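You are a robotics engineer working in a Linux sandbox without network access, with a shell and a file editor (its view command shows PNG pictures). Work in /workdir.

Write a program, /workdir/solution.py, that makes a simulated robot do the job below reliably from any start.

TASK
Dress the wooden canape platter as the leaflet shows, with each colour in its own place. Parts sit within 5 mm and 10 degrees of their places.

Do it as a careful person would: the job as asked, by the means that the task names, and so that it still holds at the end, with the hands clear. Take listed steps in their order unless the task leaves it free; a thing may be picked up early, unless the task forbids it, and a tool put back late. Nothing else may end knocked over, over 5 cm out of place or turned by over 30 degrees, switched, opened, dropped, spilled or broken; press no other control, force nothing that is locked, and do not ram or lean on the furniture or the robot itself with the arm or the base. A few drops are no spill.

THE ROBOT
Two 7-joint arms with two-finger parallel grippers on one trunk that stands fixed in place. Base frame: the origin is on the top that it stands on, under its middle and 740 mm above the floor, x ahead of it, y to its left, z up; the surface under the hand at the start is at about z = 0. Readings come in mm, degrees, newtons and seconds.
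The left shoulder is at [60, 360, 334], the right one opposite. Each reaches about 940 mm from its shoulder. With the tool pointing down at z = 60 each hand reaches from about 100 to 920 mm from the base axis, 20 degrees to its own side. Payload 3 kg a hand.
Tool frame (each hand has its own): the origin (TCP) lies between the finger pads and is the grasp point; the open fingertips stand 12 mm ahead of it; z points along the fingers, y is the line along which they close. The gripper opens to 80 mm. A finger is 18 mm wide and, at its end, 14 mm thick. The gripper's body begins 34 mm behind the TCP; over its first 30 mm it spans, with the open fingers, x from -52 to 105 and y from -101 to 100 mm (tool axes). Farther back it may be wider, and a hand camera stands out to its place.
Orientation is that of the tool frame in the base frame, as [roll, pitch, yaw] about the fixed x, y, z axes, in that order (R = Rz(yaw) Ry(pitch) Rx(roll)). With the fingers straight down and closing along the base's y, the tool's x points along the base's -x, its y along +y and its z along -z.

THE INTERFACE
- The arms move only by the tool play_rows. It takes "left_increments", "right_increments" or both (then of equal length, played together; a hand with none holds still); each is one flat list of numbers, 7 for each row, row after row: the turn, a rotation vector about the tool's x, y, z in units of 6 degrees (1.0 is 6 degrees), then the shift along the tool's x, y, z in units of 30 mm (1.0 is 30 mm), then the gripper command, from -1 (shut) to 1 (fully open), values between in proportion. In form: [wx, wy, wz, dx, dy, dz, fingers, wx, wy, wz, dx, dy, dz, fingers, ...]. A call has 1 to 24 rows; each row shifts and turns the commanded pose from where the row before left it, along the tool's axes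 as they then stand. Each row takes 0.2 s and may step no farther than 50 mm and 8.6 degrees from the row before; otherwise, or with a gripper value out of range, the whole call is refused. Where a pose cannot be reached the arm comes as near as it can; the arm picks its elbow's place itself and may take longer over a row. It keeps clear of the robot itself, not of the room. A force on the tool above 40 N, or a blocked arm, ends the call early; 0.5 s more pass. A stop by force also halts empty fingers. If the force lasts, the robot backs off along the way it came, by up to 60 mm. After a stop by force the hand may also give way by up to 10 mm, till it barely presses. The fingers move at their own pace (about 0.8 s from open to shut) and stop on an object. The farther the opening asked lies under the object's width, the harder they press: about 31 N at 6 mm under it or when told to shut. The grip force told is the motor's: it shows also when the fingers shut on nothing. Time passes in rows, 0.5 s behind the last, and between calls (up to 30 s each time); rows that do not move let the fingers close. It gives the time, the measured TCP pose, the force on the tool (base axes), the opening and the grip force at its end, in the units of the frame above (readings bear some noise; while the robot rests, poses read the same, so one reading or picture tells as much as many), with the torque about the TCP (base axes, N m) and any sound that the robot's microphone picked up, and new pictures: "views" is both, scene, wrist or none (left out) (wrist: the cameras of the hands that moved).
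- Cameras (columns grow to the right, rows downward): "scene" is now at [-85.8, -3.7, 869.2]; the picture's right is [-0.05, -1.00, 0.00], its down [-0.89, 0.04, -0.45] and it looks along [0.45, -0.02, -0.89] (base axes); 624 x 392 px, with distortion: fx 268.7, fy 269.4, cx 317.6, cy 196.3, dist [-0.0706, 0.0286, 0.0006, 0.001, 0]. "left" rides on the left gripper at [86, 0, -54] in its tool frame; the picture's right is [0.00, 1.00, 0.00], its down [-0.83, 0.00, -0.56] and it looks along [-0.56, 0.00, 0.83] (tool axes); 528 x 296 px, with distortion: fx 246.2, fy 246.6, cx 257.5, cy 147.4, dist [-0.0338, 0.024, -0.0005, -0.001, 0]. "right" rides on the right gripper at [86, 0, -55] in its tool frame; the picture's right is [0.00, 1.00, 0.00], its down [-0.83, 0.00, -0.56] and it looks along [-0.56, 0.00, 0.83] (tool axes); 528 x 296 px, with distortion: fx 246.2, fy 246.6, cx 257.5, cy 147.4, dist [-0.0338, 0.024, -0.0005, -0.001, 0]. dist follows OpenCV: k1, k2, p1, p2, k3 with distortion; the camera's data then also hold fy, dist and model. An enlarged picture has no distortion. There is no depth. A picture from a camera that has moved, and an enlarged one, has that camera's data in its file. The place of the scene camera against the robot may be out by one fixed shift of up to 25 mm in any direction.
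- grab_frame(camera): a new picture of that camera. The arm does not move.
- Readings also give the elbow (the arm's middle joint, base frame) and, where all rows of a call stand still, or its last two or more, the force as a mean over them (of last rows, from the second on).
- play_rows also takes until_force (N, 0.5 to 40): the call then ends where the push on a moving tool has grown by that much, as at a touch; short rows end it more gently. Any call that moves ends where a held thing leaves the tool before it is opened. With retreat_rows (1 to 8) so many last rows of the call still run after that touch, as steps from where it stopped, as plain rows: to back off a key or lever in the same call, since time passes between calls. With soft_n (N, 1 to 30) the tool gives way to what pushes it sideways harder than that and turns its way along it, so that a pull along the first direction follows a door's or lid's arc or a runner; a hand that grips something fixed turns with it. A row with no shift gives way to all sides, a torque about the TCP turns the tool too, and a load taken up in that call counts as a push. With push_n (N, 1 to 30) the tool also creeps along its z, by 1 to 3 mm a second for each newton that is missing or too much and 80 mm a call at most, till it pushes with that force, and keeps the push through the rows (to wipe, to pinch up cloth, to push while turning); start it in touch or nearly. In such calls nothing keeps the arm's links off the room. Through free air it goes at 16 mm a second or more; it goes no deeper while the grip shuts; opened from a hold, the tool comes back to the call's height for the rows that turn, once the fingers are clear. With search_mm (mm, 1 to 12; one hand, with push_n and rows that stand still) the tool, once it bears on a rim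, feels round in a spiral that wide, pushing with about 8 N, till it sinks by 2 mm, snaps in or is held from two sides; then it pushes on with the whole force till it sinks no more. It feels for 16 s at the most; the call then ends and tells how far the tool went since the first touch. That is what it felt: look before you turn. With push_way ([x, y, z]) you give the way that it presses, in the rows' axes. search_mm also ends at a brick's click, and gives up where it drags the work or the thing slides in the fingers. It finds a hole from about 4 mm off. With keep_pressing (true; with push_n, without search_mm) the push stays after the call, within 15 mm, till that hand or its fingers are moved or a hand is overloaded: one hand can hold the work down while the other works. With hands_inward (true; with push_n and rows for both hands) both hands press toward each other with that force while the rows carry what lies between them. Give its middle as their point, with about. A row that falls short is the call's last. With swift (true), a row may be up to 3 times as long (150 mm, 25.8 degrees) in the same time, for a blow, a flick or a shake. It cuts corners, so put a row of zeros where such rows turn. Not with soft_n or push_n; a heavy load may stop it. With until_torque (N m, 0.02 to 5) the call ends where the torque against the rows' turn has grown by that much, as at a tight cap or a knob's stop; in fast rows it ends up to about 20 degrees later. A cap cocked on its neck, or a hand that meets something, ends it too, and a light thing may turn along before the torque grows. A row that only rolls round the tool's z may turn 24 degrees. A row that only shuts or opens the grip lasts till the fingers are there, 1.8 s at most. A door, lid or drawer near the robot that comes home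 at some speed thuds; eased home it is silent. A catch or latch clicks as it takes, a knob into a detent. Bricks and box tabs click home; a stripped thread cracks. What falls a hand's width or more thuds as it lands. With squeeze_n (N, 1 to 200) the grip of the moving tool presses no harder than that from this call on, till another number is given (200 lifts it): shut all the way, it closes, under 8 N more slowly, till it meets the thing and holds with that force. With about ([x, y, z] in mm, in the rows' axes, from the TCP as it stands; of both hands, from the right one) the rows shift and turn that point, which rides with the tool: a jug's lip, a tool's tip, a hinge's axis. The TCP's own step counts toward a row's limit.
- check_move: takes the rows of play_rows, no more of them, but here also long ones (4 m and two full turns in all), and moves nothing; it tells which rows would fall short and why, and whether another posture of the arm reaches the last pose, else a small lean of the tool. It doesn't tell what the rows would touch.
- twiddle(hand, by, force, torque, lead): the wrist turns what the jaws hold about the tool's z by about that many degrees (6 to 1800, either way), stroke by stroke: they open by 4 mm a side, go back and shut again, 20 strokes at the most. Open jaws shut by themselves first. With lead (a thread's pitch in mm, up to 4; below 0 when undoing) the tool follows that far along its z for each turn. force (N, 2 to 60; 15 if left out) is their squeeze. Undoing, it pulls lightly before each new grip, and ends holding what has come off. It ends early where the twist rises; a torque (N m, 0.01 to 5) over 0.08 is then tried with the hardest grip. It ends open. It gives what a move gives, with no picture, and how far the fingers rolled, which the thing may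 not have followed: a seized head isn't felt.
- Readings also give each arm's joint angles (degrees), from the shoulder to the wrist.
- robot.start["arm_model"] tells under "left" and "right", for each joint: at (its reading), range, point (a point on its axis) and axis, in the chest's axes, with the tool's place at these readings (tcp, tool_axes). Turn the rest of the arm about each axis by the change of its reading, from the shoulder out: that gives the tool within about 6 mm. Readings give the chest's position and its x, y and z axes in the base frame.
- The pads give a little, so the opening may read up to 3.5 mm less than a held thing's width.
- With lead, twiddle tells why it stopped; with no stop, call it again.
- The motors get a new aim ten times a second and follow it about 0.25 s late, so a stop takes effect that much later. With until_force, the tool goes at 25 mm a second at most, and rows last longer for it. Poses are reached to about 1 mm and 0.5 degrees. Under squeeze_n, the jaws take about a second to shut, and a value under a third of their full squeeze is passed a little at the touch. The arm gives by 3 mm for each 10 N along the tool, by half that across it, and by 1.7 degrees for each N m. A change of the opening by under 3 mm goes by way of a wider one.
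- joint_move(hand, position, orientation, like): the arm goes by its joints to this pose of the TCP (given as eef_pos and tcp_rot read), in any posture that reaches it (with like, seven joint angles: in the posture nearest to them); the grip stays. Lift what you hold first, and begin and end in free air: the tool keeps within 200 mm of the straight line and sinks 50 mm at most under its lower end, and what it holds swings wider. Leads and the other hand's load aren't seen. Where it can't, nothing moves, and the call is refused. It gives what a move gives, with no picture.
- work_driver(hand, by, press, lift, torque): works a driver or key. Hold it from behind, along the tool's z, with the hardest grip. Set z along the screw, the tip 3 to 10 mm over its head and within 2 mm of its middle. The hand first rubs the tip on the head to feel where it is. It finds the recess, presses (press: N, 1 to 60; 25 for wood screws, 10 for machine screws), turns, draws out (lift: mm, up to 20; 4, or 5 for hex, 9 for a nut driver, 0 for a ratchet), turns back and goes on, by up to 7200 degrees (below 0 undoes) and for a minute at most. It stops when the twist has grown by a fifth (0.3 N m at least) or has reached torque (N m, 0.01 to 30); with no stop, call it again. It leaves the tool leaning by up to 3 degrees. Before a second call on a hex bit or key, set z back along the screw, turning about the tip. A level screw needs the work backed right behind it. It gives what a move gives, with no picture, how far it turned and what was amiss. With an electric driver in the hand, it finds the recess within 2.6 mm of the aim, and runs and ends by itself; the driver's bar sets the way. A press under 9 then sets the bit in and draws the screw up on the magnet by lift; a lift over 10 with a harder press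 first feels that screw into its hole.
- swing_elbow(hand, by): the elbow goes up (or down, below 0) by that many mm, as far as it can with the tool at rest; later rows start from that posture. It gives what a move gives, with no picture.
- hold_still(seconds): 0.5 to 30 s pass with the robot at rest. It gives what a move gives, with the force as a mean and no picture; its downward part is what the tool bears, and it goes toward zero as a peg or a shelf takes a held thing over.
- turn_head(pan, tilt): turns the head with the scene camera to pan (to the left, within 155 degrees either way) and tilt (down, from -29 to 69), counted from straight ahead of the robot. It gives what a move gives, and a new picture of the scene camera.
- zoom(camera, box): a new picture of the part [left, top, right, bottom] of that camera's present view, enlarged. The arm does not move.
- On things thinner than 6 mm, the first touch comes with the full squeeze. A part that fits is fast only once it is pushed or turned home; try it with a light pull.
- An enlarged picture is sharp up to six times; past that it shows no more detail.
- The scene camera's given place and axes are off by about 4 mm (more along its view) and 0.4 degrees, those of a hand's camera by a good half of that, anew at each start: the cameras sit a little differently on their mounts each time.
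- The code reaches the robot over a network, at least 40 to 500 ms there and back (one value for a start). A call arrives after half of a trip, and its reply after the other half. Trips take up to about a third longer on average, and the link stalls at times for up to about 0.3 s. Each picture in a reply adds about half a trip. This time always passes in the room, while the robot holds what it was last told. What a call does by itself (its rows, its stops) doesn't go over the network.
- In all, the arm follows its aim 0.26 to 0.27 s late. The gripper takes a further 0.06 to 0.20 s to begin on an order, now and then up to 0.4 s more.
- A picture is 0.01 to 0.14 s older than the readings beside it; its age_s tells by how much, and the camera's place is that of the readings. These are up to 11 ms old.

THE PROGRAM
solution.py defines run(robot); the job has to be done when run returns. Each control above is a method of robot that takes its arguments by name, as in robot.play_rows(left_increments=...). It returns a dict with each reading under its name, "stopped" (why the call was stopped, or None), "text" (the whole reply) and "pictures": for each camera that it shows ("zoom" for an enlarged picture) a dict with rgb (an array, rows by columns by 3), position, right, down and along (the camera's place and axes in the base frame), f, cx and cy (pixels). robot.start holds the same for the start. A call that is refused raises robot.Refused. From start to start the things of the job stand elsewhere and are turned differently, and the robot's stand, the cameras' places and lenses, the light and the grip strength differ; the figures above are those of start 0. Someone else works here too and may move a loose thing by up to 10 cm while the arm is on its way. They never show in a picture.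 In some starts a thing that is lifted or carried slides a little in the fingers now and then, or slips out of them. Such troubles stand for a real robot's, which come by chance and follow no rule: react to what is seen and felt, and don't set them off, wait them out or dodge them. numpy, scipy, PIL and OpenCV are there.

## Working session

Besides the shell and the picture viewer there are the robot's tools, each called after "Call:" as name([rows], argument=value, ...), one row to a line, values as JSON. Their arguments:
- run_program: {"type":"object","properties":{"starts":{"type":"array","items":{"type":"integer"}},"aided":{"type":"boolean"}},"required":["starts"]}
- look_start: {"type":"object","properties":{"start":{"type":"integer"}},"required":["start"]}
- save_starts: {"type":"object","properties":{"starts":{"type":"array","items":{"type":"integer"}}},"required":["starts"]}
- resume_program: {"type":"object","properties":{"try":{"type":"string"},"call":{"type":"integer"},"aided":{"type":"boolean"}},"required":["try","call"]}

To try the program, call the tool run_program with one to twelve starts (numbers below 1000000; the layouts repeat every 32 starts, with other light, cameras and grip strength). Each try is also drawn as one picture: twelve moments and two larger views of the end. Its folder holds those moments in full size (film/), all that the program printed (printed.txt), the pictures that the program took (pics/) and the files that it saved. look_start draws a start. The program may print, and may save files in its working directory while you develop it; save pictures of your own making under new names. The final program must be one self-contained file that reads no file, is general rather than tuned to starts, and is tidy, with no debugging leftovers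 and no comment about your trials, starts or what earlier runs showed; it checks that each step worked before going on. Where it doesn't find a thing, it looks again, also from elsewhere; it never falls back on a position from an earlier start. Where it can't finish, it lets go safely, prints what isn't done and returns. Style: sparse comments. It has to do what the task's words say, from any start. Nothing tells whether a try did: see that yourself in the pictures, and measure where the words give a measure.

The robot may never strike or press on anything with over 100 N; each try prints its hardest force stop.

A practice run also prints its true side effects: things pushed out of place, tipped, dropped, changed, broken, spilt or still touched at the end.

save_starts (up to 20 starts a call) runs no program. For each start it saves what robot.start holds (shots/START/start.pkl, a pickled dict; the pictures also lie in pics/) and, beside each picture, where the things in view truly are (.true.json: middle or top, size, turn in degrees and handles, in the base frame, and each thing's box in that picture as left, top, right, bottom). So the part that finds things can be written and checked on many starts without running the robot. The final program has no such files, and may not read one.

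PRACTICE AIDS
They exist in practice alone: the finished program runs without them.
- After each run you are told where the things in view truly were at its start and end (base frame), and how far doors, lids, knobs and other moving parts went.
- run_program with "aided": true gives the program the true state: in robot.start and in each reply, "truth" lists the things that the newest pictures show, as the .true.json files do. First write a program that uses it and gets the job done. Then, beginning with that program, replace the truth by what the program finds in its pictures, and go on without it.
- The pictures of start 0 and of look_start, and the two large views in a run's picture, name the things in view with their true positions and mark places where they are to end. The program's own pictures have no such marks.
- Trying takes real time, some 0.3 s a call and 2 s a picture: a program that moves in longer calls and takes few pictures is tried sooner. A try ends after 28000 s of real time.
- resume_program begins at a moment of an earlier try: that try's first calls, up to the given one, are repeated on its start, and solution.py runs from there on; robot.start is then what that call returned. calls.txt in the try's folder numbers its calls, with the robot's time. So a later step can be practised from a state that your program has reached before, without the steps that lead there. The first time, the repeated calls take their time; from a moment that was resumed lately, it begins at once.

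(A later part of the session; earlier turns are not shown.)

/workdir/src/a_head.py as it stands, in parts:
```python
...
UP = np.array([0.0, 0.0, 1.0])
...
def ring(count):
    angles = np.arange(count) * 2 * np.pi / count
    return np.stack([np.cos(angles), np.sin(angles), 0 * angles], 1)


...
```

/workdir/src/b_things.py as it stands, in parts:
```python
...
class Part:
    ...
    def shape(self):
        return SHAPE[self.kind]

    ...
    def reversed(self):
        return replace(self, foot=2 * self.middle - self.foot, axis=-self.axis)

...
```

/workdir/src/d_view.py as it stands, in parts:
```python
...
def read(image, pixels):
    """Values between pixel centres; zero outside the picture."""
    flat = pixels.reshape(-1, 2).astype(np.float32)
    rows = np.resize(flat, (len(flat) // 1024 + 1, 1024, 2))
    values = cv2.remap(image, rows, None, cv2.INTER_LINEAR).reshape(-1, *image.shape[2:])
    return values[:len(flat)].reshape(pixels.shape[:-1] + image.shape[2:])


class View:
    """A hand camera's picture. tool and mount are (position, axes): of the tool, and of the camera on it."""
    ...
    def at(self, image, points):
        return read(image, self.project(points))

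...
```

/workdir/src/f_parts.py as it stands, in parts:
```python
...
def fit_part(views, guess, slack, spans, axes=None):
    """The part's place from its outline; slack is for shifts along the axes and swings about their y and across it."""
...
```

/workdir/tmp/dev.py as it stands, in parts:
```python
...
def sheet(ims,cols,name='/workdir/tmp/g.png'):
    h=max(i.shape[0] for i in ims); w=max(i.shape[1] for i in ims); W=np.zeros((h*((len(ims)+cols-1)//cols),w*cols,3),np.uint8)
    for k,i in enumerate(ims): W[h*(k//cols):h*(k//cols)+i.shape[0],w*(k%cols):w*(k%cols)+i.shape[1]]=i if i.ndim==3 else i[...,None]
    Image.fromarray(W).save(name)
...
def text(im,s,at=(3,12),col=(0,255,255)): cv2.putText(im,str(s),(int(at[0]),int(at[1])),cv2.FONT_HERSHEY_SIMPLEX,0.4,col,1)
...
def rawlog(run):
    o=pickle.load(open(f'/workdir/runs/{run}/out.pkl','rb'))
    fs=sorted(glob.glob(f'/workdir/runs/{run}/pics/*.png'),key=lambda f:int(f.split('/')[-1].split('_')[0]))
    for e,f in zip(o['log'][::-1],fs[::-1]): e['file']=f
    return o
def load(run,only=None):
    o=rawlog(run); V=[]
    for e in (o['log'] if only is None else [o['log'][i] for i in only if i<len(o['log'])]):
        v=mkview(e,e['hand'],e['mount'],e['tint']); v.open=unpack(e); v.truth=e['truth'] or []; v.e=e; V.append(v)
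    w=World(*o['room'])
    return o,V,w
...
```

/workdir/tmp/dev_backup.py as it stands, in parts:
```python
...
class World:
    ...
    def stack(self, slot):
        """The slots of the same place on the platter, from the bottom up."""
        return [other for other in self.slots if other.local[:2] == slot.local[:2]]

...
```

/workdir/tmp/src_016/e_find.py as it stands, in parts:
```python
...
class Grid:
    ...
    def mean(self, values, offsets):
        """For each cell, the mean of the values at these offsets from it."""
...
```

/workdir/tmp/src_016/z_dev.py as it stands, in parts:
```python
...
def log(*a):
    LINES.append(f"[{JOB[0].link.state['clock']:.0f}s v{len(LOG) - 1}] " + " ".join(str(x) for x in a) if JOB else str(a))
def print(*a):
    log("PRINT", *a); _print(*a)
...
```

```bash
cd /workdir; cat src/k_work.py
```

```text
# ---------------------------------------------------------------- the job

class Job(Scout):
    def __init__(self, robot):
        super().__init__(robot)
        self.failed_at, self.lost_at = [], None

    def failures(self, part):
        return sum(length(part.middle - place) < 25 for place in self.failed_at)

    def plan(self, part, target, hands, rough=None):
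        """The hand that best brings the part to target, and its stop; no stop if none can take it up."""
        options = [(hand, self.planner(hand).transfer(part, target, hand.joints, rough)) for hand in hands]
        return min(options, key=lambda option: option[1].cost + self.change_cost(option[0]) if option[1] else FAR)

    def choose(self, target):
        """The part to deal with next for a target; those that have given trouble come last."""
        world = self.world

        def candidates():
            return [part for part in world.loose if part.kind == target.kind]

        def hemmed_in(cone):
            rest = [part for part in world.loose if part is not cone] + [target]
            return all(np.isinf(self.planner(hand).amid(rest).plain_cost(cone, hand.joints)) for hand in self.hands)

        self.search(candidates, self.lost_at)
        if not candidates():
            raise Trouble(f"no {target.kind} is to be found")
        near = sorted(world.loose, key=lambda part: length(part.middle - target.middle))
        for part in near:  # a cone in its hole stands in the way of getting at those that lie close by
            if part.shape == target.shape == "cone" and length(part.middle - target.middle) < 240:
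                if part.lying and self.failures(part) < 2 and hemmed_in(part):
                    return part
        return min((part for part in near if part.kind == target.kind), key=self.failures)

    def study(self, part, target):
        """Look closely at a part. Gives it as now seen, with the best hand and stop for picking it up."""
        world, kind = self.world, part.kind
        place = self.lost_at = part.middle
        hand, stop = self.plan(part, target, self.hands)
        view = self.look(place, 250, [hand] if stop else None)
        self.settle_leaflets(view, place)
        world.take_stock(view)
        part = min((part for part in world.loose if part.kind == kind), key=lambda part: length(part.middle - place), default=None)
        if part is None or length(part.middle - place) > 130:
            raise Trouble(f"the {kind} has gone from its place")
        hand, stop = self.plan(part, target, [hand], roughness(view))
        if stop is None or stop.cost > 9:
            hand, stop = self.plan(part, target, self.hands, roughness(view))
        note("plan", part.kind, hand.name, part.middle, stop and (round(stop.cost, 1), stop.direct, stop.R[:, 2].round(2) * 100, round(stop.opening)))
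        return part, hand, stop

    def settle_leaflets(self, view, place):
        """Refine the place of a leaflet that stands near the work."""
        world = self.world
        for k, leaflet in enumerate(world.leaflets):
            if leaflet_block(leaflet).distance(place) < 140:
                bare = copy(view)
                bare.open = view.unmasked
                bare = bare.without(world.loose)
                fitted, (share,) = fit_outline([bare], leaflet_outline, leaflet, [0.5, 0.5, 0.08], [5, 3, 2])
                note("leaflet", k, leaflet, fitted - leaflet, share)
                if share > 0.5:
                    world.leaflets[k] = fitted

    def lower(self, hand, p, R):
        """Go straight down to a pose, feeling for a touch; tells how far above it the hand stopped."""
        hand.line(p + max(hand.pose[0][2] - p[2], 8) * UP, R)
        touch = hand.line(p + 8 * UP, R, step=5, until_force=3)
        if not touch:
            hand.line(p + 7 * UP, R)
            touch = hand.line(p, R, step=1, until_force=3)
        miss = hand.pose[0] - p
        note("lowered", miss, bool(touch))
        return miss[2] if length(miss[:2]) < 3 else HOVER

    def approach(self, hand, stop):
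        try:
            self.travel(hand, stop.hover)
        except NoWay:
            self.world.blocked.append((stop.p, stop.R))
            raise

    def work_free(self, cone):
        """Slide and roll a lying cone out of a tight place, stroke by stroke. Gives it as it then lies."""
        world, hands = self.world, sorted(self.hands, key=lambda hand: -hand.arm.side * cone.middle[1])
        for count in range(12):
            strokes = ((hand, self.planner(hand).stroke(cone, hand.joints)) for hand in hands)
            hand, stroke = next((option for option in strokes if option[1]), (None, None))
            if stroke is None:
                break
            (stop, way, expected), hands = stroke, [hand]
            note("stroke", hand.name, stop.cost, stop.p, stop.R[:, 2] * 100, way)
            self.approach(hand, stop)
            hand.set_fingers(stop.opening)
            if self.lower(hand, stop.p - 4 * UP, stop.R) < 10:
                hand.line(hand.pose[0] + way, step=3, push_n=4)
            else:
                world.blocked.append((stop.p, stop.R))
            hand.rise(6, step=2)
            hand.rise(HOVER, step=10)
            view = hand.view()
            seen = max((fit_part([view], guess, [6, 6, 1, 1, 6], [14, 6, 3, 2]) for guess in (expected, cone)),
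                       key=lambda part: part.score)
            note("hover", seen, view)
            world.loose.remove(cone)
            cone = seen if seen.score > 0.4 else expected
            world.loose.append(cone)
            if seen.score <= 0.4:
                break
        return cone

    def pick_up(self, hand, part, stop):
        world = self.world
        self.approach(hand, stop)
        hand.set_fingers(stop.opening)
        view = hand.view()
        seen = fit_part([view], part, [4, 4, 1.5] + ([1, 4] if part.lying else [0.5, 0.5]), [8, 4, 2])
        note("hover", seen, view)
        if seen.score < 0.3 or length(seen.middle - part.middle) > 6:
            world.loose.remove(part)
            raise Trouble(f"the {part.kind} is no longer where it was")
        R = swing(part.axis, seen.axis) @ stop.R
        p = seen.middle + R @ stop.R.T @ (stop.p - part.middle)
        p[2] = max(p[2], stop.p[2] - 1)
        short = self.lower(hand, p, R)
        if short > 3.5:
            world.blocked.append((stop.p, stop.R))
            hand.line(p + HOVER * UP, R)
            raise Trouble(f"the fingers do not get down to the {part.kind}")
        hand.set_fingers(0)
        world.loose.remove(part)
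        note("shut", hand.opening)
        if not part.width - 9 < hand.opening < part.width + 5:
            hand.set_fingers(stop.opening)
            hand.rise(HOVER)
            raise Trouble(f"the {part.kind} was not caught")
        hand.held, hand.taken = in_tool(seen, *hand.pose), R
        hand.held.foot[1] -= (hand.held.foot - hand.held.axis * (hand.held.foot @ hand.held.axis))[1]
        hand.rise(HOVER, step=10)

    def check_hold(self, hand):
        """Look how the part sits in the fingers. Gives the picture, and whether the part has clearly slid."""
        view, expected, (p, R) = hand.view(), hand.load, hand.pose
        seen = unmoved = fit_part([view], expected, [0.5, 0.3, 0.5, 0.5, 0.3], [6, 4], R)
        if unmoved.score < 0.5 and expected.shape != "cone":  # too little of a held cone shows; a touch tells if it has slid
            pivot = p + PAD * R[:, 2]
            turns = [R @ turn("y", swung) @ R.T for swung in (0, -12, 12, -25, 25)]
            fits = [fit_part([view], expected.moved(T, pivot - T @ pivot), [3, 0.5, 3, 4, 1], [14, 6, 4], R) for T in turns]
            seen = max(fits, key=lambda fit: fit.score - angle(fit.axis, expected.axis) / 150)
        note("held", seen, view, hand, unmoved.score)
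        slid = seen.score > max(unmoved.score + 0.25, 0.55)
        if slid:
            hand.held = in_tool(seen, p, R)
        return view.without([hand.load]), slid

    def release(self, hand, stop):
        hand.held = None
        hand.set_fingers(stop.opening)
        hand.rise(HOVER, step=10)

    def put_aside(self, hand):
        """Lay the held part on a free spot of the table."""
        R = hand.taken if hand.held.shape == "cone" else swing(hand.held.axis, UP)
        stop = self.planner(hand).aside(hand.held, R, hand.joints)
        note("aside", stop.p)
        self.approach(hand, stop)
        self.lower(hand, stop.p - 2 * UP, stop.R)
        self.world.loose.append(hand.load)
        self.release(hand, stop)

    def set_down(self, hand, slot):
        world, sure = self.world, False
        for _ in range(5):
            target = world.place(slot)
            stop = self.planner(hand).set_down(hand.held, swing(hand.held.axis, UP), target.middle, hand.joints)
            if stop is None:
                break
            self.approach(hand, stop)
            view, slid = self.check_hold(hand)
            if slid:
                continue
            if not sure and not platter_shows(view.without(world.placed + world.loose), world.platter):
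                sure = self.locate_platter()[0] < 2.5
                continue
            if self.lower(hand, stop.p, stop.R) < (10 if target.shape == "cone" else 4):
                return self.release(hand, stop)
            hand.line(stop.p + HOVER * UP, stop.R)
            if self.locate_platter()[0] < 2.5:
                break
        raise Trouble(f"the {slot.kind} does not go into its place")

    def sighting(self, slot, view):
        """A slot's part as the picture shows it, and how far it is from its place."""
        target = self.world.place(slot)
        seen = fit_part([view], target, [3, 3, 0.2, 0.1, 0.1], [8, 4, 2])
        note("placed", seen, view, target)
        return seen, length(seen.middle - target.middle) if seen.score > 0.3 else FAR

    def confirm(self, slot, view):
        """Whether a slot's part is in its place. A doubt is settled from above; a part that sits badly counts as loose."""
        slot.filled = True
        for look in (lambda: view, lambda: self.locate_platter()[1], lambda: self.look(self.world.place(slot).middle, 190)):
            seen, off = self.sighting(slot, look())
            if off < (6 if seen.shape == "cone" else 4.2):
                return True
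        slot.filled = False
        if off < FAR:
            self.world.loose.append(seen)
        self.lost_at = seen.middle
        return False

    def fill(self, slot):
        """One go at filling a slot; what lies in its way is taken off first."""
        target = self.world.place(slot)
        bulk = target.balls()
        strays = [part for part in self.world.loose if (part.distance(bulk[:, :3]) < bulk[:, 3] + 5).any()]
        part = max(strays, key=lambda part: part.middle[2]) if strays else self.choose(target)
        self.failed_at.append(part.middle)
        part, hand, stop = self.study(part, target)
        if part.shape == "cone" and part.lying and (stop is None or stop.cost > FREE + DETOUR + 1):
            freed = self.work_free(part)
            if freed is not part:
                part, hand, stop = self.study(freed, target)
        if stop is None:
            raise Trouble(f"no hand can take up the {part.kind}")
        self.pick_up(hand, part, stop)
        if not stop.direct or part.kind != slot.kind or len(strays) > 1:
            return self.put_aside(hand)
        self.set_down(hand, slot)
        if not self.confirm(slot, hand.view()):
            raise Trouble(f"the {slot.kind} does not sit in its place")

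    def recover(self, trouble):
        """After a mishap, get the hands empty and clear; if a part has fallen, see what the platter holds."""
        fallen = False
        for _ in range(5):
            print(trouble)
            if isinstance(trouble, Slipped):
                fallen, self.lost_at = True, trouble.place
            try:
                for hand in self.hands:
                    if hand.pose[0][2] < 70:
                        hand.rise(HOVER, step=10)
                    if hand.held:
                        self.put_aside(hand)
                return fallen and self.inspect()
            except Trouble as next_trouble:
                trouble = next_trouble
        raise trouble

    def inspect(self):
        """See from above what the platter holds; a fallen part may have landed in place, or knocked another off."""
        world = self.world
        _, view = self.locate_platter()
        for top, upcoming in list(world.stacks()):
            seen, off = self.sighting(upcoming, view) if upcoming and upcoming.kind in world.lacking() else (None, FAR)
            if off < 3 and seen.score > 0.6:
                upcoming.filled = True
            elif top and not self.confirm(top, view):
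                print(f"the {top.kind} has left its place")
        world.take_stock(view)

    def dress(self):
        self.take_in_room()
        self.locate_platter([[hand] for hand in self.hands])
        world = self.world
        self.search(lambda: not world.lacking())
        note("stock", world)
        tries = dict.fromkeys(world.slots, 0)
        while step := next((step for step in world.steps if not all(slot.filled for slot in step)), None):
            slot = min((slot for slot in step if not slot.filled), key=lambda slot: tries[slot] // 3)
            tries[slot] += 1
            if tries[slot] > 12:
                raise Trouble(f"the {slot.kind} cannot be put in its place")
            try:
                self.fill(slot)
                if all(slot.filled for slot in step):
                    self.inspect()
            except Trouble as trouble:
                self.recover(trouble)

    def leave(self):
        """Let go of anything still held, as low as it will go, and take the hands away."""
        for hand in self.hands:
            with suppress(Trouble):
                if hand.held:
                    hand.line(hand.pose[0] - hand.load.bottom * UP, until_force=3)
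                    hand.held = None
                    hand.set_fingers(hand.opening + 15)
                    hand.rise(HOVER)
            with suppress(Trouble):
                self.travel(hand, PARKED)


def run(robot):
    job = Job(robot)
    try:
        job.dress()
    except Trouble as trouble:
        print("Giving up:", trouble)
    if job.world is None:
        return print("Not done: nothing is on the platter.")
    job.leave()
    missing = [slot.kind for slot in job.world.slots if not slot.filled]
    print(f"Not done: the platter lacks {', '.join(missing)}." if missing else "The platter is dressed.")
```

```bash
cd /workdir; for s in 29 25 11 61; do echo "== $s"; python tmp/an.py 022_start$s 0 999 all | cut -c1-200; done
```

```text
== 29
v5 hover beetroot left [214.8 9.5 10.5] tilt 0.1 s 1.00 err [-0.2 -0.5 -0.5] T 0 
v5 plan left 14.792592949870492 [-70.9 22.9 -66.7] False
v6 hover beetroot left [215 10.1 10.5] tilt 179.9 s 1.00 err [0 0.1 -0.5] T 0 
v6 lowered [-0.9 1.4 -0.2] False
v6 shut 29.1
v6 aside [223.2 -9.5 18]
v6 lowered [-0.7 0.2 1.7] True
v7 hover beetroot left [223.3 -3.8 13.8] tilt 87.9 s 0.93 err [-0.7 0.2 -1.2] T 90 
v7 plan right 15.795562469746546 [35.6 -65.2 -66.9] False
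v8 hover beetroot right [224.3 -3.6 13.7] tilt 87.9 s 0.93 err [0.3 0.4 -1.3] T 90 
v8 lowered [-0.2 0.4 -0.1] False
v8 shut 27.9
v8 aside [221.5 -1.4 16.5]
v8 lowered [0.9 -0.6 2.5] True
v9 hover beetroot right [220.7 -5.8 10] tilt 0.1 s 1.00 err [0.7 0.2 -1] T 180 
v12 hover cucumber right [218.4 -108.1 11.2] tilt 0.1 s 1.00 err [0.4 -0.1 0.2] T 0 
v12 plan right 14.705172947548284 [-56.1 -49 -66.8] False
v13 hover cucumber right [217.9 -107.7 11.2] tilt 179.9 s 1.00 err [-0.1 0.3 0.2] T 0 
v13 lowered [1 -0.6 0.5] False
v13 shut 28.5
v13 aside [223.3 -82.3 19.5]
v13 lowered [0.1 1.3 1.6] True
v14 hover cucumber right [219.2 -86.2 14.1] tilt 89.8 s 1.00 err [-0.8 -1.2 -0.9] T 90 
v14 plan left 18.682386284379675 [11.1 47.9 -87.1] False
v15 hover cucumber left [219.2 -86.2 14.1] tilt 89.8 s 0.00 
v15  part = right(part)
  File "solution.py", line 1864, in right
    self.pick_up(hand, part, stop)
    ~~~~~~~~~~~~^^^^^^^^^^^^^^^^^^
  File "solution.py", line 1567, in pick_up
    raise Trouble(f"the {part.kind} is no longer where it was")
<run_path>.Trouble: the cucumber is no longer where it was

v16 hover tart left [216 137 7.5] tilt 0.0 s 1.00 err [-1 -1 -0.5] T 0 
v17 hover tart left [216.8 137.2 6.8] tilt 0.0 s 0.97 err [-0.2 -0.8 -1.2] T 0 
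v17 lowered [0.1 0 5] True
v17 ution.py", line 1882, in _flips
    self.pick_up(hand, part, stop); pl = self.planner(hand)
    ~~~~~~~~~~~~^^^^^^^^^^^^^^^^^^
  File "solution.py", line 1575, in pick_up
    raise Trouble(f"the fingers do not get down to the {part.kind}")
<run_path>.Trouble: the fingers do not get down to the tart

v17 PRINT Not done: the platter lacks tart, tart, tart, tart, beetroot, cucumber, beetroot, cucumber, mozzarella, tomato, mozzarella, tomato, salmon, avocado, avocado, salmon.
v17 real 345 cpu 65 MB 141
== 25
v6 hover beetroot right [527.3 -123 10.4] tilt 0.1 s 1.00 err [-0.7 -1 -0.6] T 0 
v6 plan right 20.992662798063645 [-22.7 -8.7 -97] False
v7 hover beetroot right [527.5 -122.5 9.9] tilt 179.9 s 0.80 err [-0.5 -0.5 -1.1] T 0 
v7 lowered [0.6 0.9 -0.2] False
v7 shut 29.1
v7 aside [183 -130.4 22.5]
v7 lowered [0.4 0.2 1] True
v8 hover beetroot right [164.1 -145.5 10.3] tilt 0.1 s 0.83 err [-0.9 -0.5 -0.7] T 0 
v11 hover cucumber right [210.9 -59.1 11] tilt 0.1 s 1.00 err [-2.1 -0.1 0] T 0 
v11 plan right 14.71414738235278 [-61.3 -42.4 -66.7] False
v12 hover cucumber right [212.4 -58.9 11.5] tilt 179.9 s 1.00 err [-0.6 0.1 0.5] T 0 
v12 lowered [-0.1 -0.1 -0.2] False
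v12 shut 28.9
v12 aside [242.9 -30.9 18.9]
v12 lowered [0.5 0.7 1.7] True
v13 hover cucumber right [240.7 -34.8 14.7] tilt 90.3 s 1.00 err [-0.3 -0.8 -0.3] T 90 
v13 plan left 15.962007628163118 [37.2 64.4 -66.9] False
v14 hover cucumber left [241 -33.2 14.9] tilt 90.9 s 1.00 err [0 0.8 -0.1] T 90 
v14 lowered [-0.8 0 0.1] False
v14 shut 28.2
v14 aside [240.3 -38.1 16.6]
v14 lowered [0.4 -0.3 1.5] True
v15 hover cucumber left [242 -34.2 10.5] tilt 0.1 s 1.00 err [-1 1.8 -0.5] T 180 
v18 hover tart right [581.7 390.5 7.2] tilt 0.0 s 1.00 err [0.7 0.5 -0.8] T 0 
v19 hover tart left [580.8 390.7 7.3] tilt 0.0 s 1.00 err [-0.2 0.7 -0.7] T 0 
v19 lowered [0.7 0.3 0.4] False
v19 shut 48.6
v19 drop 3.3197217968662933 [647.1 358.4 125]
v20 hover tart left [626.4 390.1 7.3] tilt 0.0 s 1.00 err [1.4 1.1 -0.7] T 0 
v21 hover tart left [624.3 388.9 7.1] tilt 0.8 s 1.00 err [-0.7 -0.1 -0.9] T 0 
v22 hover tart left [625 389.9 6.9] tilt 0.9 s 0.82 err [0 0.9 -1.1] T 0 
v23 hover tart left [626.5 390.2 7.1] tilt 0.7 s 1.00 err [1.5 1.2 -0.9] T 0 
v24 hover tart left [625.2 389.4 6.9] tilt 0.4 s 0.86 err [0.2 0.4 -1.1] T 0 
v24 PRINT Not done: the platter lacks tart, tart, tart, tart, beetroot, cucumber, beetroot, cucumber, mozzarella, tomato, mozzarella, tomato, salmon, avocado, avocado, salmon.
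v24 real 375 cpu 65 MB 142
== 11
v5 hover beetroot left [509.9 -113.7 10.1] tilt 0.1 s 0.93 err [-0.1 -0.7 -0.9] T 0 
v5 plan left 20.99017542125455 [-19.8 14 -97] False
v6 hover beetroot left [510 -113.1 9.7] tilt 179.9 s 0.83 err [-0 -0.1 -1.3] T 0 
v6 lowered [-0.2 1.6 -0.8] False
v6 shut 28.9
v6 aside [246.6 -80.4 21.4]
v6 lowered [-0.4 -0.1 1.4] True
v7 hover beetroot left [255.9 -60.1 10] tilt 0.1 s 0.87 err [-1.1 0.9 -1] T 0 
v10 hover cucumber right [215.2 10.4 11.7] tilt 0.0 s 1.00 err [-0.8 -0.6 0.7] T 0 
v10 plan right 14.653337737648181 [-56 -48.9 -66.8] False
v11 hover cucumber right [215.3 10.7 11.7] tilt 180.0 s 1.00 err [-0.7 -0.3 0.7] T 0 
v11 lowered [-0.1 -0.2 1.1] False
v11 shut 28.8
v11 aside [188 27.3 19.1]
v11 lowered [0.7 0.1 1.4] True
v12 hover cucumber right [190.8 19.5 14.3] tilt 91.2 s 1.00 err [-0.2 -0.5 -0.7] T 90 
v12 plan left 16.527601024345287 [-13.8 74.1 -65.7] False
v13 hover cucumber left [191.1 20.7 14.3] tilt 91.6 s 1.00 err [0.1 0.7 -0.7] T 90 
v13 lowered [-0.3 -0.9 0.8] False
v13 shut 28.7
v13 aside [189.3 12.6 17.9]
v13 lowered [0.1 -0.1 1.3] False
v14 hover cucumber left [186.1 21.6 10.2] tilt 0.1 s 1.00 err [-0.9 0.6 -0.8] T 180 
v17 hover tart right [638.1 273.8 8] tilt 0.0 s 1.00 err [1.1 -0.2 0] T 0 
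v18 hover tart left [637.2 273.5 6.8] tilt 0.0 s 1.00 err [0.2 -0.5 -1.2] T 0 
v18 lowered [-0.1 0.7 -1] False
v18 shut 48.9
v18 drop 3.4227814292057683 [642.7 370.3 125]
v19 hover tart left [603.4 400.6 6.9] tilt 0.0 s 1.00 err [-0.6 0.6 -1.1] T 0 
v20 hover tart left [603.4 399.4 6.7] tilt 1.3 s 1.00 err [-0.6 -0.6 -1.3] T 0 
v21 hover tart left [603.4 400.9 6.4] tilt 0.5 s 0.88 err [-0.6 0.9 -1.6] T 0 
v22 hover tart left [603.8 400.8 6.8] tilt 0.9 s 1.00 err [-0.2 0.8 -1.2] T 0 
v23 hover tart left [603.4 399.3 6.5] tilt 0.5 s 0.83 err [-0.6 -0.7 -1.5] T 0 
v23 PRINT Not done: the platter lacks tart, tart, tart, tart, beetroot, cucumber, beetroot, cucumber, mozzarella, tomato, mozzarella, tomato, salmon, avocado, avocado, salmon.
v23 real 356 cpu 64 MB 142
== 61
v5 hover beetroot right [214 9.9 10.7] tilt 0.1 s 1.00 err [-1 -0.1 -0.3] T 0 
v5 plan right 14.82248317183411 [-73.5 -12.4 -66.7] False
v6 hover beetroot right [214.8 10.3 10.7] tilt 179.9 s 1.00 err [-0.2 0.3 -0.3] T 0 
v6 lowered [0.1 0.4 -0.5] False
v6 shut 29.1
v6 aside [214.8 -11.1 18.5]
v6 lowered [-0.5 0.2 1.7] True
v7 hover beetroot right [206.2 -13.1 13.9] tilt 89.9 s 1.00 err [-0.8 -1.1 -0.1] T 90 
v7 plan left 16.223940132005737 [37.8 64 -66.9] False
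v8 hover beetroot left [206.8 -11.5 13.3] tilt 90.5 s 0.97 err [-0.2 0.5 -0.7] T 90 
v8 lowered [-0.4 -0.4 -1.1] False
v8 shut 28.2
v8 aside [212.9 -17.5 16.6]
v8 lowered [0.7 -1 0.7] True
v9 hover beetroot left [211.5 -15.2 9.6] tilt 0.1 s 1.00 err [-1.5 1.8 -1.4] T 180 
v12 hover cucumber right [217.6 -108.2 11] tilt 0.1 s 1.00 err [-0.4 -0.2 -0] T 0 
v12 plan right 14.732775707596865 [-53.5 -51.8 -66.7] False
v13 hover cucumber right [217.6 -108.1 11] tilt 179.9 s 1.00 err [-0.4 -0.1 -0] T 0 
v13 lowered [0.1 -0.2 -0.5] False
v13 shut 28.0
v13 aside [225 -94.3 18.7]
v13 lowered [-0.1 0.4 1.6] True
v14 hover cucumber right [223.3 -99.4 14.4] tilt 89.9 s 1.00 err [0.3 -1.4 -0.6] T 90 
v14 plan left 18.02988772151577 [-4.5 48.7 -87.2] False
v15 hover cucumber left [223.4 -99.7 14.8] tilt 89.9 s 0.90 err [0.4 -1.7 -0.2] T 90 
v15 lowered [0.9 -0.1 -0.4] True
v15 shut 28.6
v15 aside [181.3 65 16]
v15 lowered [-0.8 0.9 3.1] True
v16 hover cucumber left [173.9 72.3 10.6] tilt 0.1 s 1.00 err [-1.1 1.3 -0.4] T 180 
v19 hover tart right [215.9 137.2 7.1] tilt 0.0 s 1.00 err [-1.1 -0.8 -0.9] T 0 
v20 hover tart right [216.7 137.4 6.1] tilt 0.0 s 1.00 err [-0.3 -0.6 -1.9] T 0 
v20 lowered [0.1 -0 -1] False
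v20 shut 48.8
v20 drop 1.735654279249036 [225.9 -98.9 125]
v21 hover tart right [236 -81.3 6.7] tilt 0.0 s 1.00 err [0 -0.3 -1.3] T 0 
v22 hover tart right [235.5 -81.2 6.7] tilt 0.5 s 1.00 err [-0.5 -0.2 -1.3] T 0 
v23 hover tart right [235.8 -79.5 6.3] tilt 0.6 s 0.85 err [-0.2 1.5 -1.7] T 0 
v24 hover tart right [235.8 -79.1 6.6] tilt 0.7 s 1.00 err [-0.2 1.9 -1.4] T 0 
v25 hover tart right [236.2 -81.3 6.3] tilt 0.1 s 0.91 err [0.2 -0.3 -1.7] T 0 
v25 PRINT Not done: the platter lacks tart, tart, tart, tart, beetroot, cucumber, beetroot, cucumber, mozzarella, tomato, mozzarella, tomato, salmon, avocado, avocado, salmon.
v25 real 397 cpu 74 MB 143
```

```bash
cd /workdir; cat tmp/dev.py tmp/sv.py tmp/c1.py tmp/sub.py; cat tmp/x_cones.py
```

```text
import glob, pickle, sys, time, json
exec(compile(''.join(open(_f).read() for _f in sorted(glob.glob('/workdir/src/[a-y]_*.py'))),'/workdir/solution.py','exec'))
from PIL import Image
np.set_printoptions(precision=2,suppress=True,linewidth=200)
def toolof(r,h): return (np.array(r[h+'_eef_pos']),Rotation.from_euler('xyz',r[h+'_tcp_rot'],degrees=True).as_matrix())
def mkview(e,h,mount=None,tint=None):
    r=e['r']; tool=toolof(r,h)
    if 'rgb' not in e['pic']: e['pic']['rgb']=np.array(Image.open(e['file']).convert('RGB'))
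    if mount is None: mount=camera_mount(e['pic'],tool,r[h+'_opening'])
    v=View(e['pic'],tool,r[h+'_opening'],mount,tint); v.rgb=e['pic']['rgb']; v.mount=mount; return v
def sheet(ims,cols,name='/workdir/tmp/g.png'):
    h=max(i.shape[0] for i in ims); w=max(i.shape[1] for i in ims); W=np.zeros((h*((len(ims)+cols-1)//cols),w*cols,3),np.uint8)
    for k,i in enumerate(ims): W[h*(k//cols):h*(k//cols)+i.shape[0],w*(k%cols):w*(k%cols)+i.shape[1]]=i if i.ndim==3 else i[...,None]
    Image.fromarray(W).save(name)
def dots(im,v,pieces,sc=1,col=(0,255,255),off=(0,0)):
    for P,T,I,k in pieces:
        for p,t in zip(v.project(P),T):
            if t.any() and abs(p).max()<5000: cv2.circle(im,(int((p[0]+.5-off[0])*sc),int((p[1]+.5-off[1])*sc)),1,col,-1)
def text(im,s,at=(3,12),col=(0,255,255)): cv2.putText(im,str(s),(int(at[0]),int(at[1])),cv2.FONT_HERSHEY_SIMPLEX,0.4,col,1)
KIND={'tart shell':'tart','beetroot cup':'beetroot','cucumber cup':'cucumber','mozzarella pearl':'mozzarella','cherry tomato':'tomato','salmon cone':'salmon','avocado cone':'avocado'}
def rawlog(run):
    o=pickle.load(open(f'/workdir/runs/{run}/out.pkl','rb'))
    fs=sorted(glob.glob(f'/workdir/runs/{run}/pics/*.png'),key=lambda f:int(f.split('/')[-1].split('_')[0]))
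    for e,f in zip(o['log'][::-1],fs[::-1]): e['file']=f
    return o
def load(run,only=None):
    o=rawlog(run); V=[]
    for e in (o['log'] if only is None else [o['log'][i] for i in only if i<len(o['log'])]):
        v=mkview(e,e['hand'],e['mount'],e['tint']); v.open=unpack(e); v.truth=e['truth'] or []; v.e=e; V.append(v)
    w=World(*o['room'])
    return o,V,w
def alltruth(V):
    T={}
    for v in V:
        for t in v.truth: T[t['name'],tuple(t['centre'])]=t
    return list(T.values())
def crop(v,c,half=60,size=150):
    p=v.project(np.array(c,float)); r=half*246/length(v.position-c); sc=size/(2*r)
    M=np.array([[sc,0,(0.5-(p[0]-r))*sc-.5],[0,sc,(0.5-(p[1]-r))*sc-.5]]); 
    return cv2.warpAffine(v.rgb,M,(size,size),flags=cv2.INTER_CUBIC),sc,(p[0]-r,p[1]-r)
def truepart(t):
    k=KIND[t['name']]; c=np.array(t['centre'],float); ax=UP.copy()
    if SHAPE[k]=='cone' and t['tilt']>20: ax=np.sin(np.radians(t['tilt']))*heading(t['yaw'])+np.cos(np.radians(t['tilt']))*UP
    p=Part(k,c,ax); p.foot=c-ax*p.profile[-1,0]/2; return p
def hullmask(v,p,lo=-1,hi=100,shrink=0):
    pr=p.profile; hs=np.unique(np.clip(np.r_[pr[:,0],lo,hi],max(lo,pr[0,0]),min(hi,pr[-1,0]))); rs=np.interp(hs,*pr.T)
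    P=np.vstack([ring(24)*r+h*UP for h,r in zip(hs,rs)])@swing(UP,p.axis).T+p.foot
    m=np.zeros(v.open.shape,np.uint8)
    if ((P-v.position)@v.axes[:,2]).min()>30: cv2.fillConvexPoly(m,cv2.convexHull((v.project(P)*8).round().astype(np.int32)),1,shift=3)
    if shrink>0: m=cv2.erode(m,np.ones((2*shrink+1,)*2,np.uint8))
    if shrink<0: m=cv2.dilate(m,np.ones((-2*shrink+1,)*2,np.uint8))
    return (m>0)&(v.open>0)
def note(*a): pass
def unpack(e): return (e['open'] if e['open'].ndim==2 else np.unpackbits(e['open']).reshape(296,528)).astype(np.float32)
# python tmp/sv.py run:idx,idx ...   shows views with noted outlines
exec(open('/workdir/tmp/dev.py').read())
ims=[]
for a in sys.argv[1:]:
    run,idx=a.split(':'); o=rawlog(run)
    for i in idx.split(','):
        e=o['log'][int(i)]; v=mkview(e,e['hand'],e['mount'],e['tint']); im=v.rgb.copy()
        g=np.clip(110/np.median(im),1,2); im=np.clip(im*g,0,255).astype(np.uint8)
        im[(cv2.Canny(unpack(e).astype(np.uint8)*255,50,100)>0)]=(0,0,255)
        for what,kind,foot,axis in e.get('notes',[]):
            for P,T,I,k in part_outline(Part(kind,foot,axis),v):
                for p,t in zip(v.project(P),T):
                    if t.any() and 0<=p[0]<527 and 0<=p[1]<295: cv2.circle(im,(int(p[0]+.5),int(p[1]+.5)),1,(255,0,255) if what=='prior' else (0,255,255),-1)
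        text(im,f'{run} {i} {e["hand"]}'); ims.append(im)
sheet(ims,3 if len(ims)>4 else 2)
exec(open('/workdir/tmp/dev.py').read())
ims=[]
for run,idx in (('021_start29',[6,8,9,10,11,12,13,15,16,17,18,19,22,26,28,29,30,31]),('021_start2',[6,8,14,16,17,18,19])):
    o,V,w=load(run,idx)
    for i,v in zip(idx,V):
        N=v.e['notes'] or prev; prev=N; what,kind,foot,axis=N[0]; p=Part(kind,foot,axis)
        im,sc,off=crop(v,p.middle,26,200); q=(v.project(p.foot+21*p.axis)+.5-off)*sc; cv2.circle(im,(int(q[0]),int(q[1])),2,(0,255,255),-1)
        text(im,f'{i} t{angle(axis,UP):.0f} c{unit(v.position-p.middle)@axis:.2f} d{length(v.position-p.middle):.0f}'); ims.append(im)
sheet(ims,7)
def sub(p,a,b):
    p='/workdir/src/'+p; s=open(p).read(); assert s.count(a)==1,(p,a,s.count(a)); open(p,'w').write(s.replace(a,b))
def between(p,a,b,new):
    p='/workdir/src/'+p; s=open(p).read(); i=s.index(a); j=s.index(b,i) if b else len(s); open(p,'w').write(s[:i]+new+s[j:])

def _cones(self):
    self.take_in_room(); self.locate_platter([[hand] for hand in self.hands]); world = self.world
    self.search(lambda: not world.lacking()); note("stock", world)
    for slot in world.slots[:12]: slot.filled = True
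    self.inspect = lambda: 0; self.take_in_room = lambda: 0; lp = self.locate_platter
    self.locate_platter = lambda hands=None: (0, None) if hands else lp()
    _dress(self)

def _around(self, part, hand, n=4):
    for k in range(n):
        pl = self.planner(hand); out = []
        for _ in range(3):
            yaw = 90 * k + 20 + 30 * _; R = turn("z", yaw) @ turn("y", 0 if k % 2 else 25) @ DOWN
            p = part.middle + 65 * UP if k % 2 else part.middle - R @ hand.mount[0] - R @ hand.mount[1][:, 2] * 250
            q, c = pl.postures(p[None], R[None], hand.joints, 12)
            if np.isfinite(c[0]) and pl.hand_room(p[None], R[None], 80)[0] > 5:
                with suppress(NoWay):
                    self.travel(hand, q[0]); hand.set_fingers(60); v = hand.view()
                    note("hover", fit_part([v], part, [4, 4, 1, 1, 6], [12, 6, 3, 2]), v); break

def _turn_over(self, part, tilt, height, lean, lift=0):
    world = self.world
    opts = [(self.planner(h).pick_up(part, Hold(0, tilt, height), h.joints), h) for h in self.hands]
    stop, hand = min((o for o in opts if o[0]), key=lambda o: o[0].cost)
    self.pick_up(hand, part, stop)
    R = turn("y", lean) @ DOWN; held = hand.held
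    if lift: hand.held = Part(held.kind, held.foot - lift * R[2], held.axis)
    stop = self.planner(hand).aside(hand.held, R, hand.joints); hand.held = held
    self.approach(hand, stop); self.lower(hand, stop.p - 2 * UP, stop.R); load = hand.load
    self.release(hand, stop); v = hand.view(); t = _true(load); log("turned", load.kind, _ty(load), t and (t["centre"], t["tilt"], t["yaw"]))
    return hand, load, t

def _flips(self):
    self.take_in_room(); world = self.world; self.leave = lambda: 0
    self.search(lambda: not world.lacking())
    def room(c):
        w = copy(world); w.loose = [p for p in world.loose if p is not c]
        return w.room(c.middle[None], 0, floor=False)[0] - 0.5 * max(0, 230 - c.middle[0])
    for kind in ("beetroot", "cucumber", "tart"):
      try:
        part = max((p for p in world.loose if p.kind == kind), key=room)
        view = self.look(part.middle, 250); world.take_stock(view); part = min(world.loose, key=lambda p: length(p.middle - part.middle))
        if kind != "tart":
            hand, load, t = _turn_over(self, part, 45, 20, -40)
            axis = unit(load.axis * [1, 1, 0]); part = Part(kind, np.array(t["centre"]) - 10.5 * axis, axis); world.loose.append(part)
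            _around(self, part, hand)
            part = fit_part([self.look(part.middle, 200, [hand])], part, [4, 4, 1, 1, 10], [12, 6, 3, 2]); world.loose[-1] = part
            hand, load, t = _turn_over(self, part, 138, 10.5, -40)
        else:
            hand, load, t = _turn_over(self, part, -30, 17, 100, 45)
        part = Part(kind, np.r_[t["centre"][:2], part.profile[-1, 0] + 0.3], -UP); world.loose.append(part)
        _around(self, part, hand)
        for _ in range(2):
            if t["tilt"] < 20: break
            hand, stop = self.plan(part, world.place(world.slots[0]), self.hands); note("plan", hand.name, stop.cost, stop.R[:, 2] * 100, stop.direct)
            self.pick_up(hand, part, stop); v = hand.view(); t = _true(hand.load); log("lifted", t and t["tilt"], hand.opening)
            self.put_aside(hand); part = world.loose[-1]; v = hand.view(); t = _true(part); log("righted", _ty(part), part.middle, t and (t["centre"], t["tilt"]))
            axis = unit(part.axis * [1, 1, 0]); part = world.loose[-1] = Part(kind, np.array(t["centre"]) - 10.5 * axis, axis)
      except Exception as e:
        log(traceback.format_exc()[-300:])
        for hand in self.hands:
            if hand.held: self.put_aside(hand)

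_dress = Job.dress
def _switch(self):
    c = [t["centre"] for t in self.link.state["truth"] if "platter" in t["name"]]
    (_flips if c and any(length(np.array(c[0][:2]) - k) < 3 for k in FLIP) else _cones)(self)
Job.dress = _switch
```

```bash
cd /workdir; python tmp/sv.py 022_start29:14,15 022_start61:15 022_start25:7; cp tmp/g.png tmp/g1.png; cat > tmp/z1.py <<'E'
exec(open('/workdir/tmp/dev.py').read())
ims=[]
for s in (29,25,11,61):
    for z in pickle.load(open(f'/workdir/runs/022_start{s}/zooms.pkl','rb')):
        im=cv2.resize(z['pic']['rgb'],(180,180)); text(im,f"{s} {z['kind'][:4]} T{z['tilt']} {z['pic']['rgb'].shape[:2]}"); ims.append(im)
print(len(ims), {k:v for k,v in z['pic'].items() if k!='rgb'})
sheet(ims,8)
E
python tmp/z1.py
```

```text
29 {'position': array([193.2,  83.6, 208.5]), 'right': array([-0.5 ,  0.87, -0.  ]), 'down': array([0.87, 0.5 , 0.  ]), 'along': array([ 0., -0., -1.]), 'f': 1486.3, 'cx': 263.7, 'cy': 340.7, 'age_s': 0.03}
```

View /workdir/tmp/g1.png

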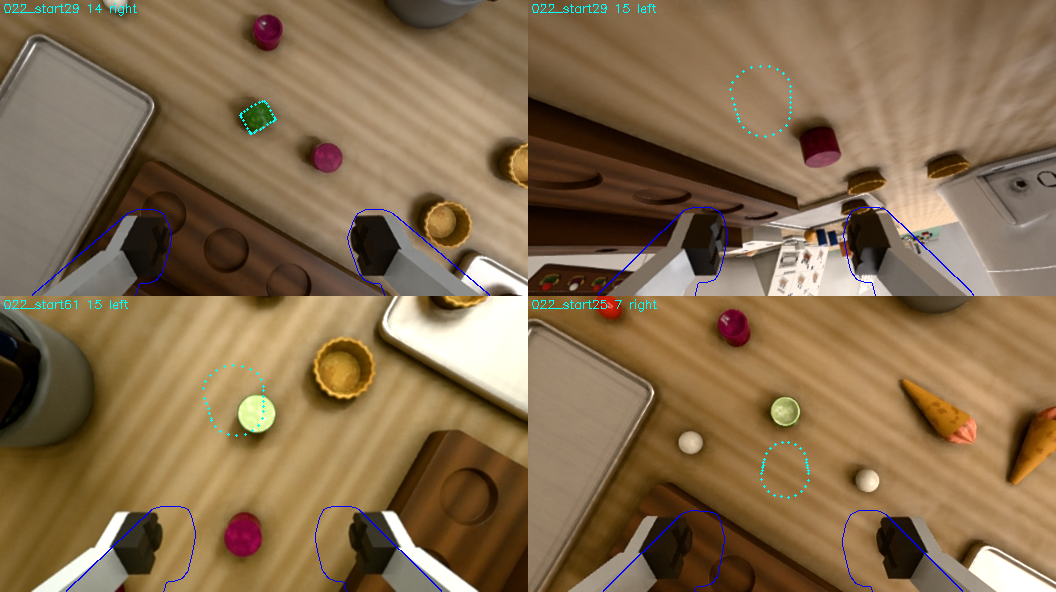

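View /workdir/tmp/g.png

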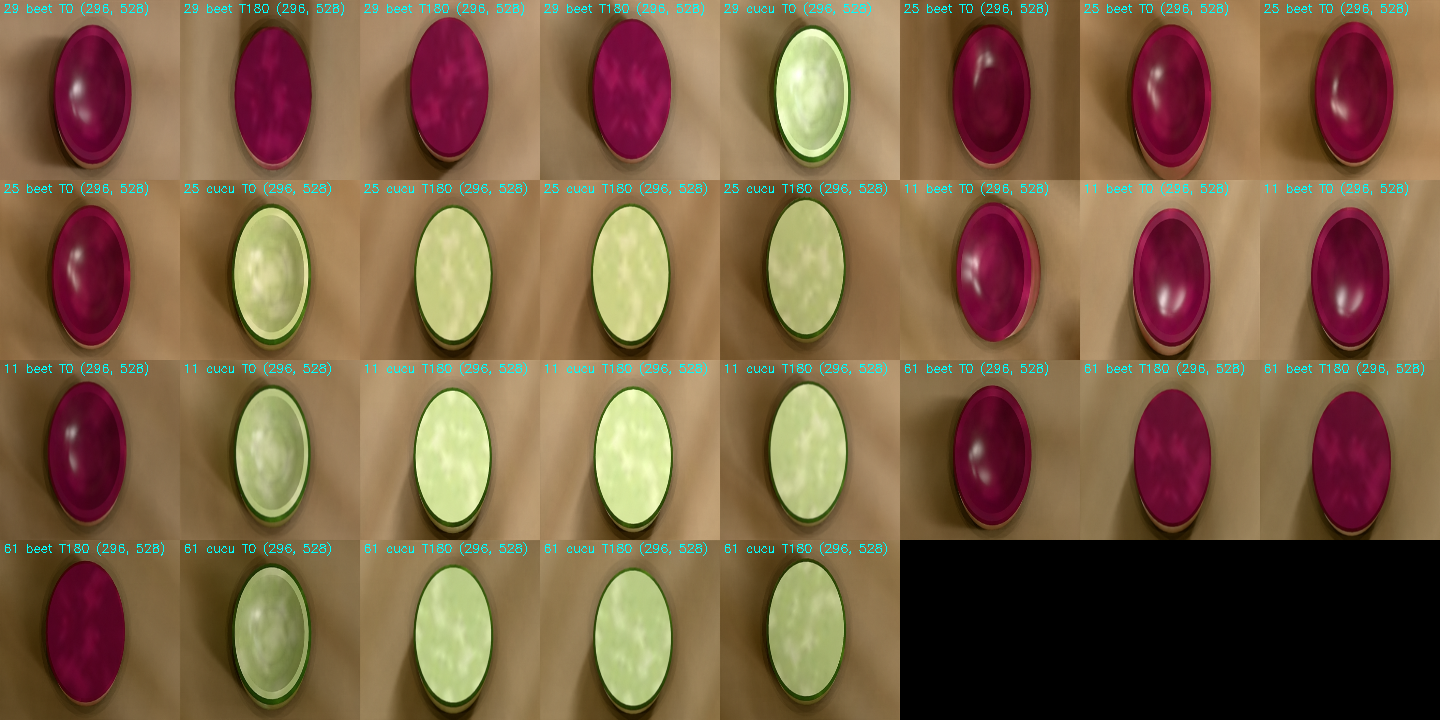

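```bash
cd /workdir; ls runs/022_start29/pics | tr '\n' ' '; sed -i "s#fs=sorted(glob.glob(f'/workdir/runs/{run}/pics/\*.png'),#fs=sorted([f for f in glob.glob(f'/workdir/runs/{run}/pics/*.png') if 'zoom' not in f],#" tmp/dev.py; python tmp/sv.py 022_start29:14,15 022_start61:15 022_start25:7; cp tmp/g.png tmp/g1.png
cat > tmp/z2.py <<'E'
exec(open('/workdir/tmp/dev.py').read())
for s in (29,25,11,61):
    o=rawlog(f'022_start{s}')
    for z in pickle.load(open(f'/workdir/runs/022_start{s}/zooms.pkl','rb')):
        pic=z['pic']; e=o['log'][z['view']]; p,R=z['tool']; mount=e['mount']
        axes=np.stack([pic[k] for k in('right','down','along')],1)
        v=View(pic,z['tool'],80,(mount[0],R.T@axes),e['tint']); v.open[:]=1
        cup=Part(z['kind'],z['foot'],z['axis']); 
        if cup.axis[2]<0: cup=cup.reversed()
        cup2=fit_part([v],cup,[3,3,.3,.1,.1],[20,8,5])
        top=cup2.foot+21*UP; rs=np.arange(8,14.6,0.25)
        L=v.at(np.log(v.raw[...,2]+10),top+rs[:,None,None]*ring(48))
        d=(L[2:]-L[:-2])
        print(s,z['kind'][:4],z['tilt'],f'{cup2.score:.2f}',(cup2.foot-cup.foot).round(1),np.round(np.abs(d).mean(1)*100).astype(int))
E
python tmp/z2.py
```

```text
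000_left.json 000_left.png 000_right.json 000_right.png 000_scene.json 000_scene.png 007_left.json 007_left.png 008_right.json 008_right.png 012_left.json 012_left.png 016_left.json 016_left.png 020_left.json 020_left.png 024_left.json 024_left.png 025_zoom.json 025_zoom.png 029_left.json 029_left.png 055_left.json 055_left.png 063_right.json 063_right.png 085_right.json 085_right.png 086_zoom.json 086_zoom.png 092_left.json 092_left.png 093_zoom.json 093_zoom.png 099_right.json 099_right.png 100_zoom.json 100_zoom.png 103_right.json 103_right.png 104_zoom.json 104_zoom.png 108_right.json 108_right.png 129_right.json 129_right.png 135_left.json 135_left.png 140_left.json 140_left.png 143_left.json 143_left.png 29 beet 0 0.83 [0.1 0.9 0.3] [ 6  6  6  6  5  4  2  2  2  1  1  1  1  1  1 15 24 10  1  1  1  4 21 20 19]
29 beet 180 0.93 [-0.3 -0.3  0.4] [ 2  2  2  2  2  2  2  1  1  1  1  1  1  1  1  2  2  1  2  2  1  2 10 12  4]
29 beet 180 0.87 [-0.6 -0.2  0.5] [ 2  2  2  2  2  2  2  2  1  1  1  1  1  1  1  1  2  2  2  2  1  3 16 17 14]
29 beet 180 0.87 [-0.6  0.1  0.5] [ 2  2  2  2  2  2  2  1  1  1  1  1  1  1  1  1  2  2  2  2  2  4 17 16 12]
29 cucu 0 0.67 [-0.1  0.3  0.2] [  3   3   3   2   2   2   1   1   1   2   2   2   1   1   3  12  15   6   1   1   6  59 115  63  23]
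25 beet 0 0.83 [0.5 1.2 0.3] [ 5  6  7  6  5  4  3  2  2  2  2  2  1  1  2 13 21  8  1  1  1  5 19 16 10]
25 beet 0 0.77 [0.6 0.4 0.2] [ 4  5  7  7  5  4  3  3  2  2  1  1  1  1  2 14 21  8  1  1  1  3 18 18 16]
25 beet 0 0.90 [0.1 0.3 0.5] [ 5  6  6  6  5  4  3  2  2  1  1  1  1  1  2  9 19 12  2  1  1  2 14 17 12]
25 beet 0 0.90 [0.8 0.6 0.5] [ 5  6  7  7  6  4  2  2  2  1  1  2  1  1  2 13 21  9  1  1  1  4 19 18 13]
25 cucu 0 0.47 [2.3 0.6 0.2] [  3   2   2   2   2   2   2   2   1   1   2   1   1   2   4  10  15   9   1   1   7  52 101  74  31]
25 cucu 180 0.63 [ 0.1 -0.4  0.3] [ 1  1  1  1  1  1  1  1  1  1  1  1  1  1  1  1  1  1  1  1  2 24 59 69 73]
25 cucu 180 0.63 [ 0.3 -1.4  0.3] [ 1  1  1  1  1  1  1  1  1  1  1  1  1  1  1  1  1  1  1  1  5 35 63 59 60]
25 cucu 180 0.67 [ 0.2 -1.6  0.4] [  1   1   1   1   1   1   1   1   1   1   1   1   1   1   1   1   1   1   1   1   1  12  68 103  62]
11 beet 0 0.80 [0.  0.5 0.3] [ 5  5  5  4  3  3  2  2  2  2  2  2  2  2  4 18 21  8  2  1  1  3 10 14  7]
11 beet 0 0.77 [ 0.1 -1.2  0.2] [ 5  7  7  6  4  3  2  2  1  1  1  1  1  1  1 19 30 11  1  1  1  3 26 27 25]
11 beet 0 0.90 [ 0.5 -1.5  0.5] [ 5  6  6  6  4  3  2  2  2  1  1  1  1  1  2 14 26 11  1  1  1  4 24 24 18]
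11 beet 0 0.83 [ 0.6 -1.1  0.5] [ 4  4  5  6  5  3  2  2  2  1  1  1  1  1  2 12 17  8  2  1  1  3 15 17 17]
11 cucu 0 0.67 [-0.4  0.6  0.2] [ 3  3  2  2  2  2  2  2  1  1  1  1  1  1  7 15 10  3  1  1 11 56 97 67 33]
11 cucu 180 0.60 [ 0.3 -0.7  0.3] [ 1  1  1  1  1  1  1  1  1  1  1  1  1  1  1  1  1  1  1  1  1 16 64 94 75]
11 cucu 180 0.63 [ 1.3 -1.2  0.4] [ 1  1  1  1  1  1  1  1  1  1  1  1  1  1  1  1  1  1  1  1  1 20 70 94 61]
11 cucu 180 0.67 [ 0.6 -1.   0.4] [  1   1   1   1   1   1   1   1   1   1   1   1   1   1   1   1   1   1   1   1   1   6  50 101  67]
61 beet 0 0.83 [0.5 0.5 0.3] [ 6  6  6  6  4  3  2  2  2  1  1  1  1  2  2 15 23  8  2  1  1  3 20 23 21]
61 beet 180 0.83 [ 0.9 -0.2  0.3] [ 2  2  2  2  2  2  2  2  1  1  1  1  1  1  1  1  2  2  2  2  1  2 11 22 26]
61 beet 180 0.93 [ 0.8 -1.3  0.5] [ 2  2  2  2  2  2  2  2  1  1  1  1  1  1  1  1  2  2  2  2  2  2 11 22 22]
61 beet 180 0.93 [ 0.6 -2.2  0.4] [ 2  2  2  2  2  2  2  2  1  1  1  1  1  1  1  1  2  2  2  2  2  2 16 22 16]
61 cucu 0 0.50 [ 0.  -0.2  0.2] [  3   3   3   3   2   2   1   1   2   2   2   2   2   2   2   8  16  11   1   1   7  60 109  68  21]
61 cucu 180 0.50 [0.5 0.  0.1] [ 1  1  1  1  1  1  1  1  1  1  1  1  1  1  1  1  1  1  1  1  1 18 55 75 80]
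61 cucu 180 0.53 [ 0.8 -0.3  0.4] [ 1  1  1  1  1  1  1  1  1  1  1  1  1  1  1  1  1  1  1  1  1  5 44 98 78]
61 cucu 180 0.63 [ 0.4 -1.5  0.4] [  1   1   1   1   1   1   1   1   1   1   1   1   1   1   1   1   2   1   1   1   1  15  69 103  71]
```

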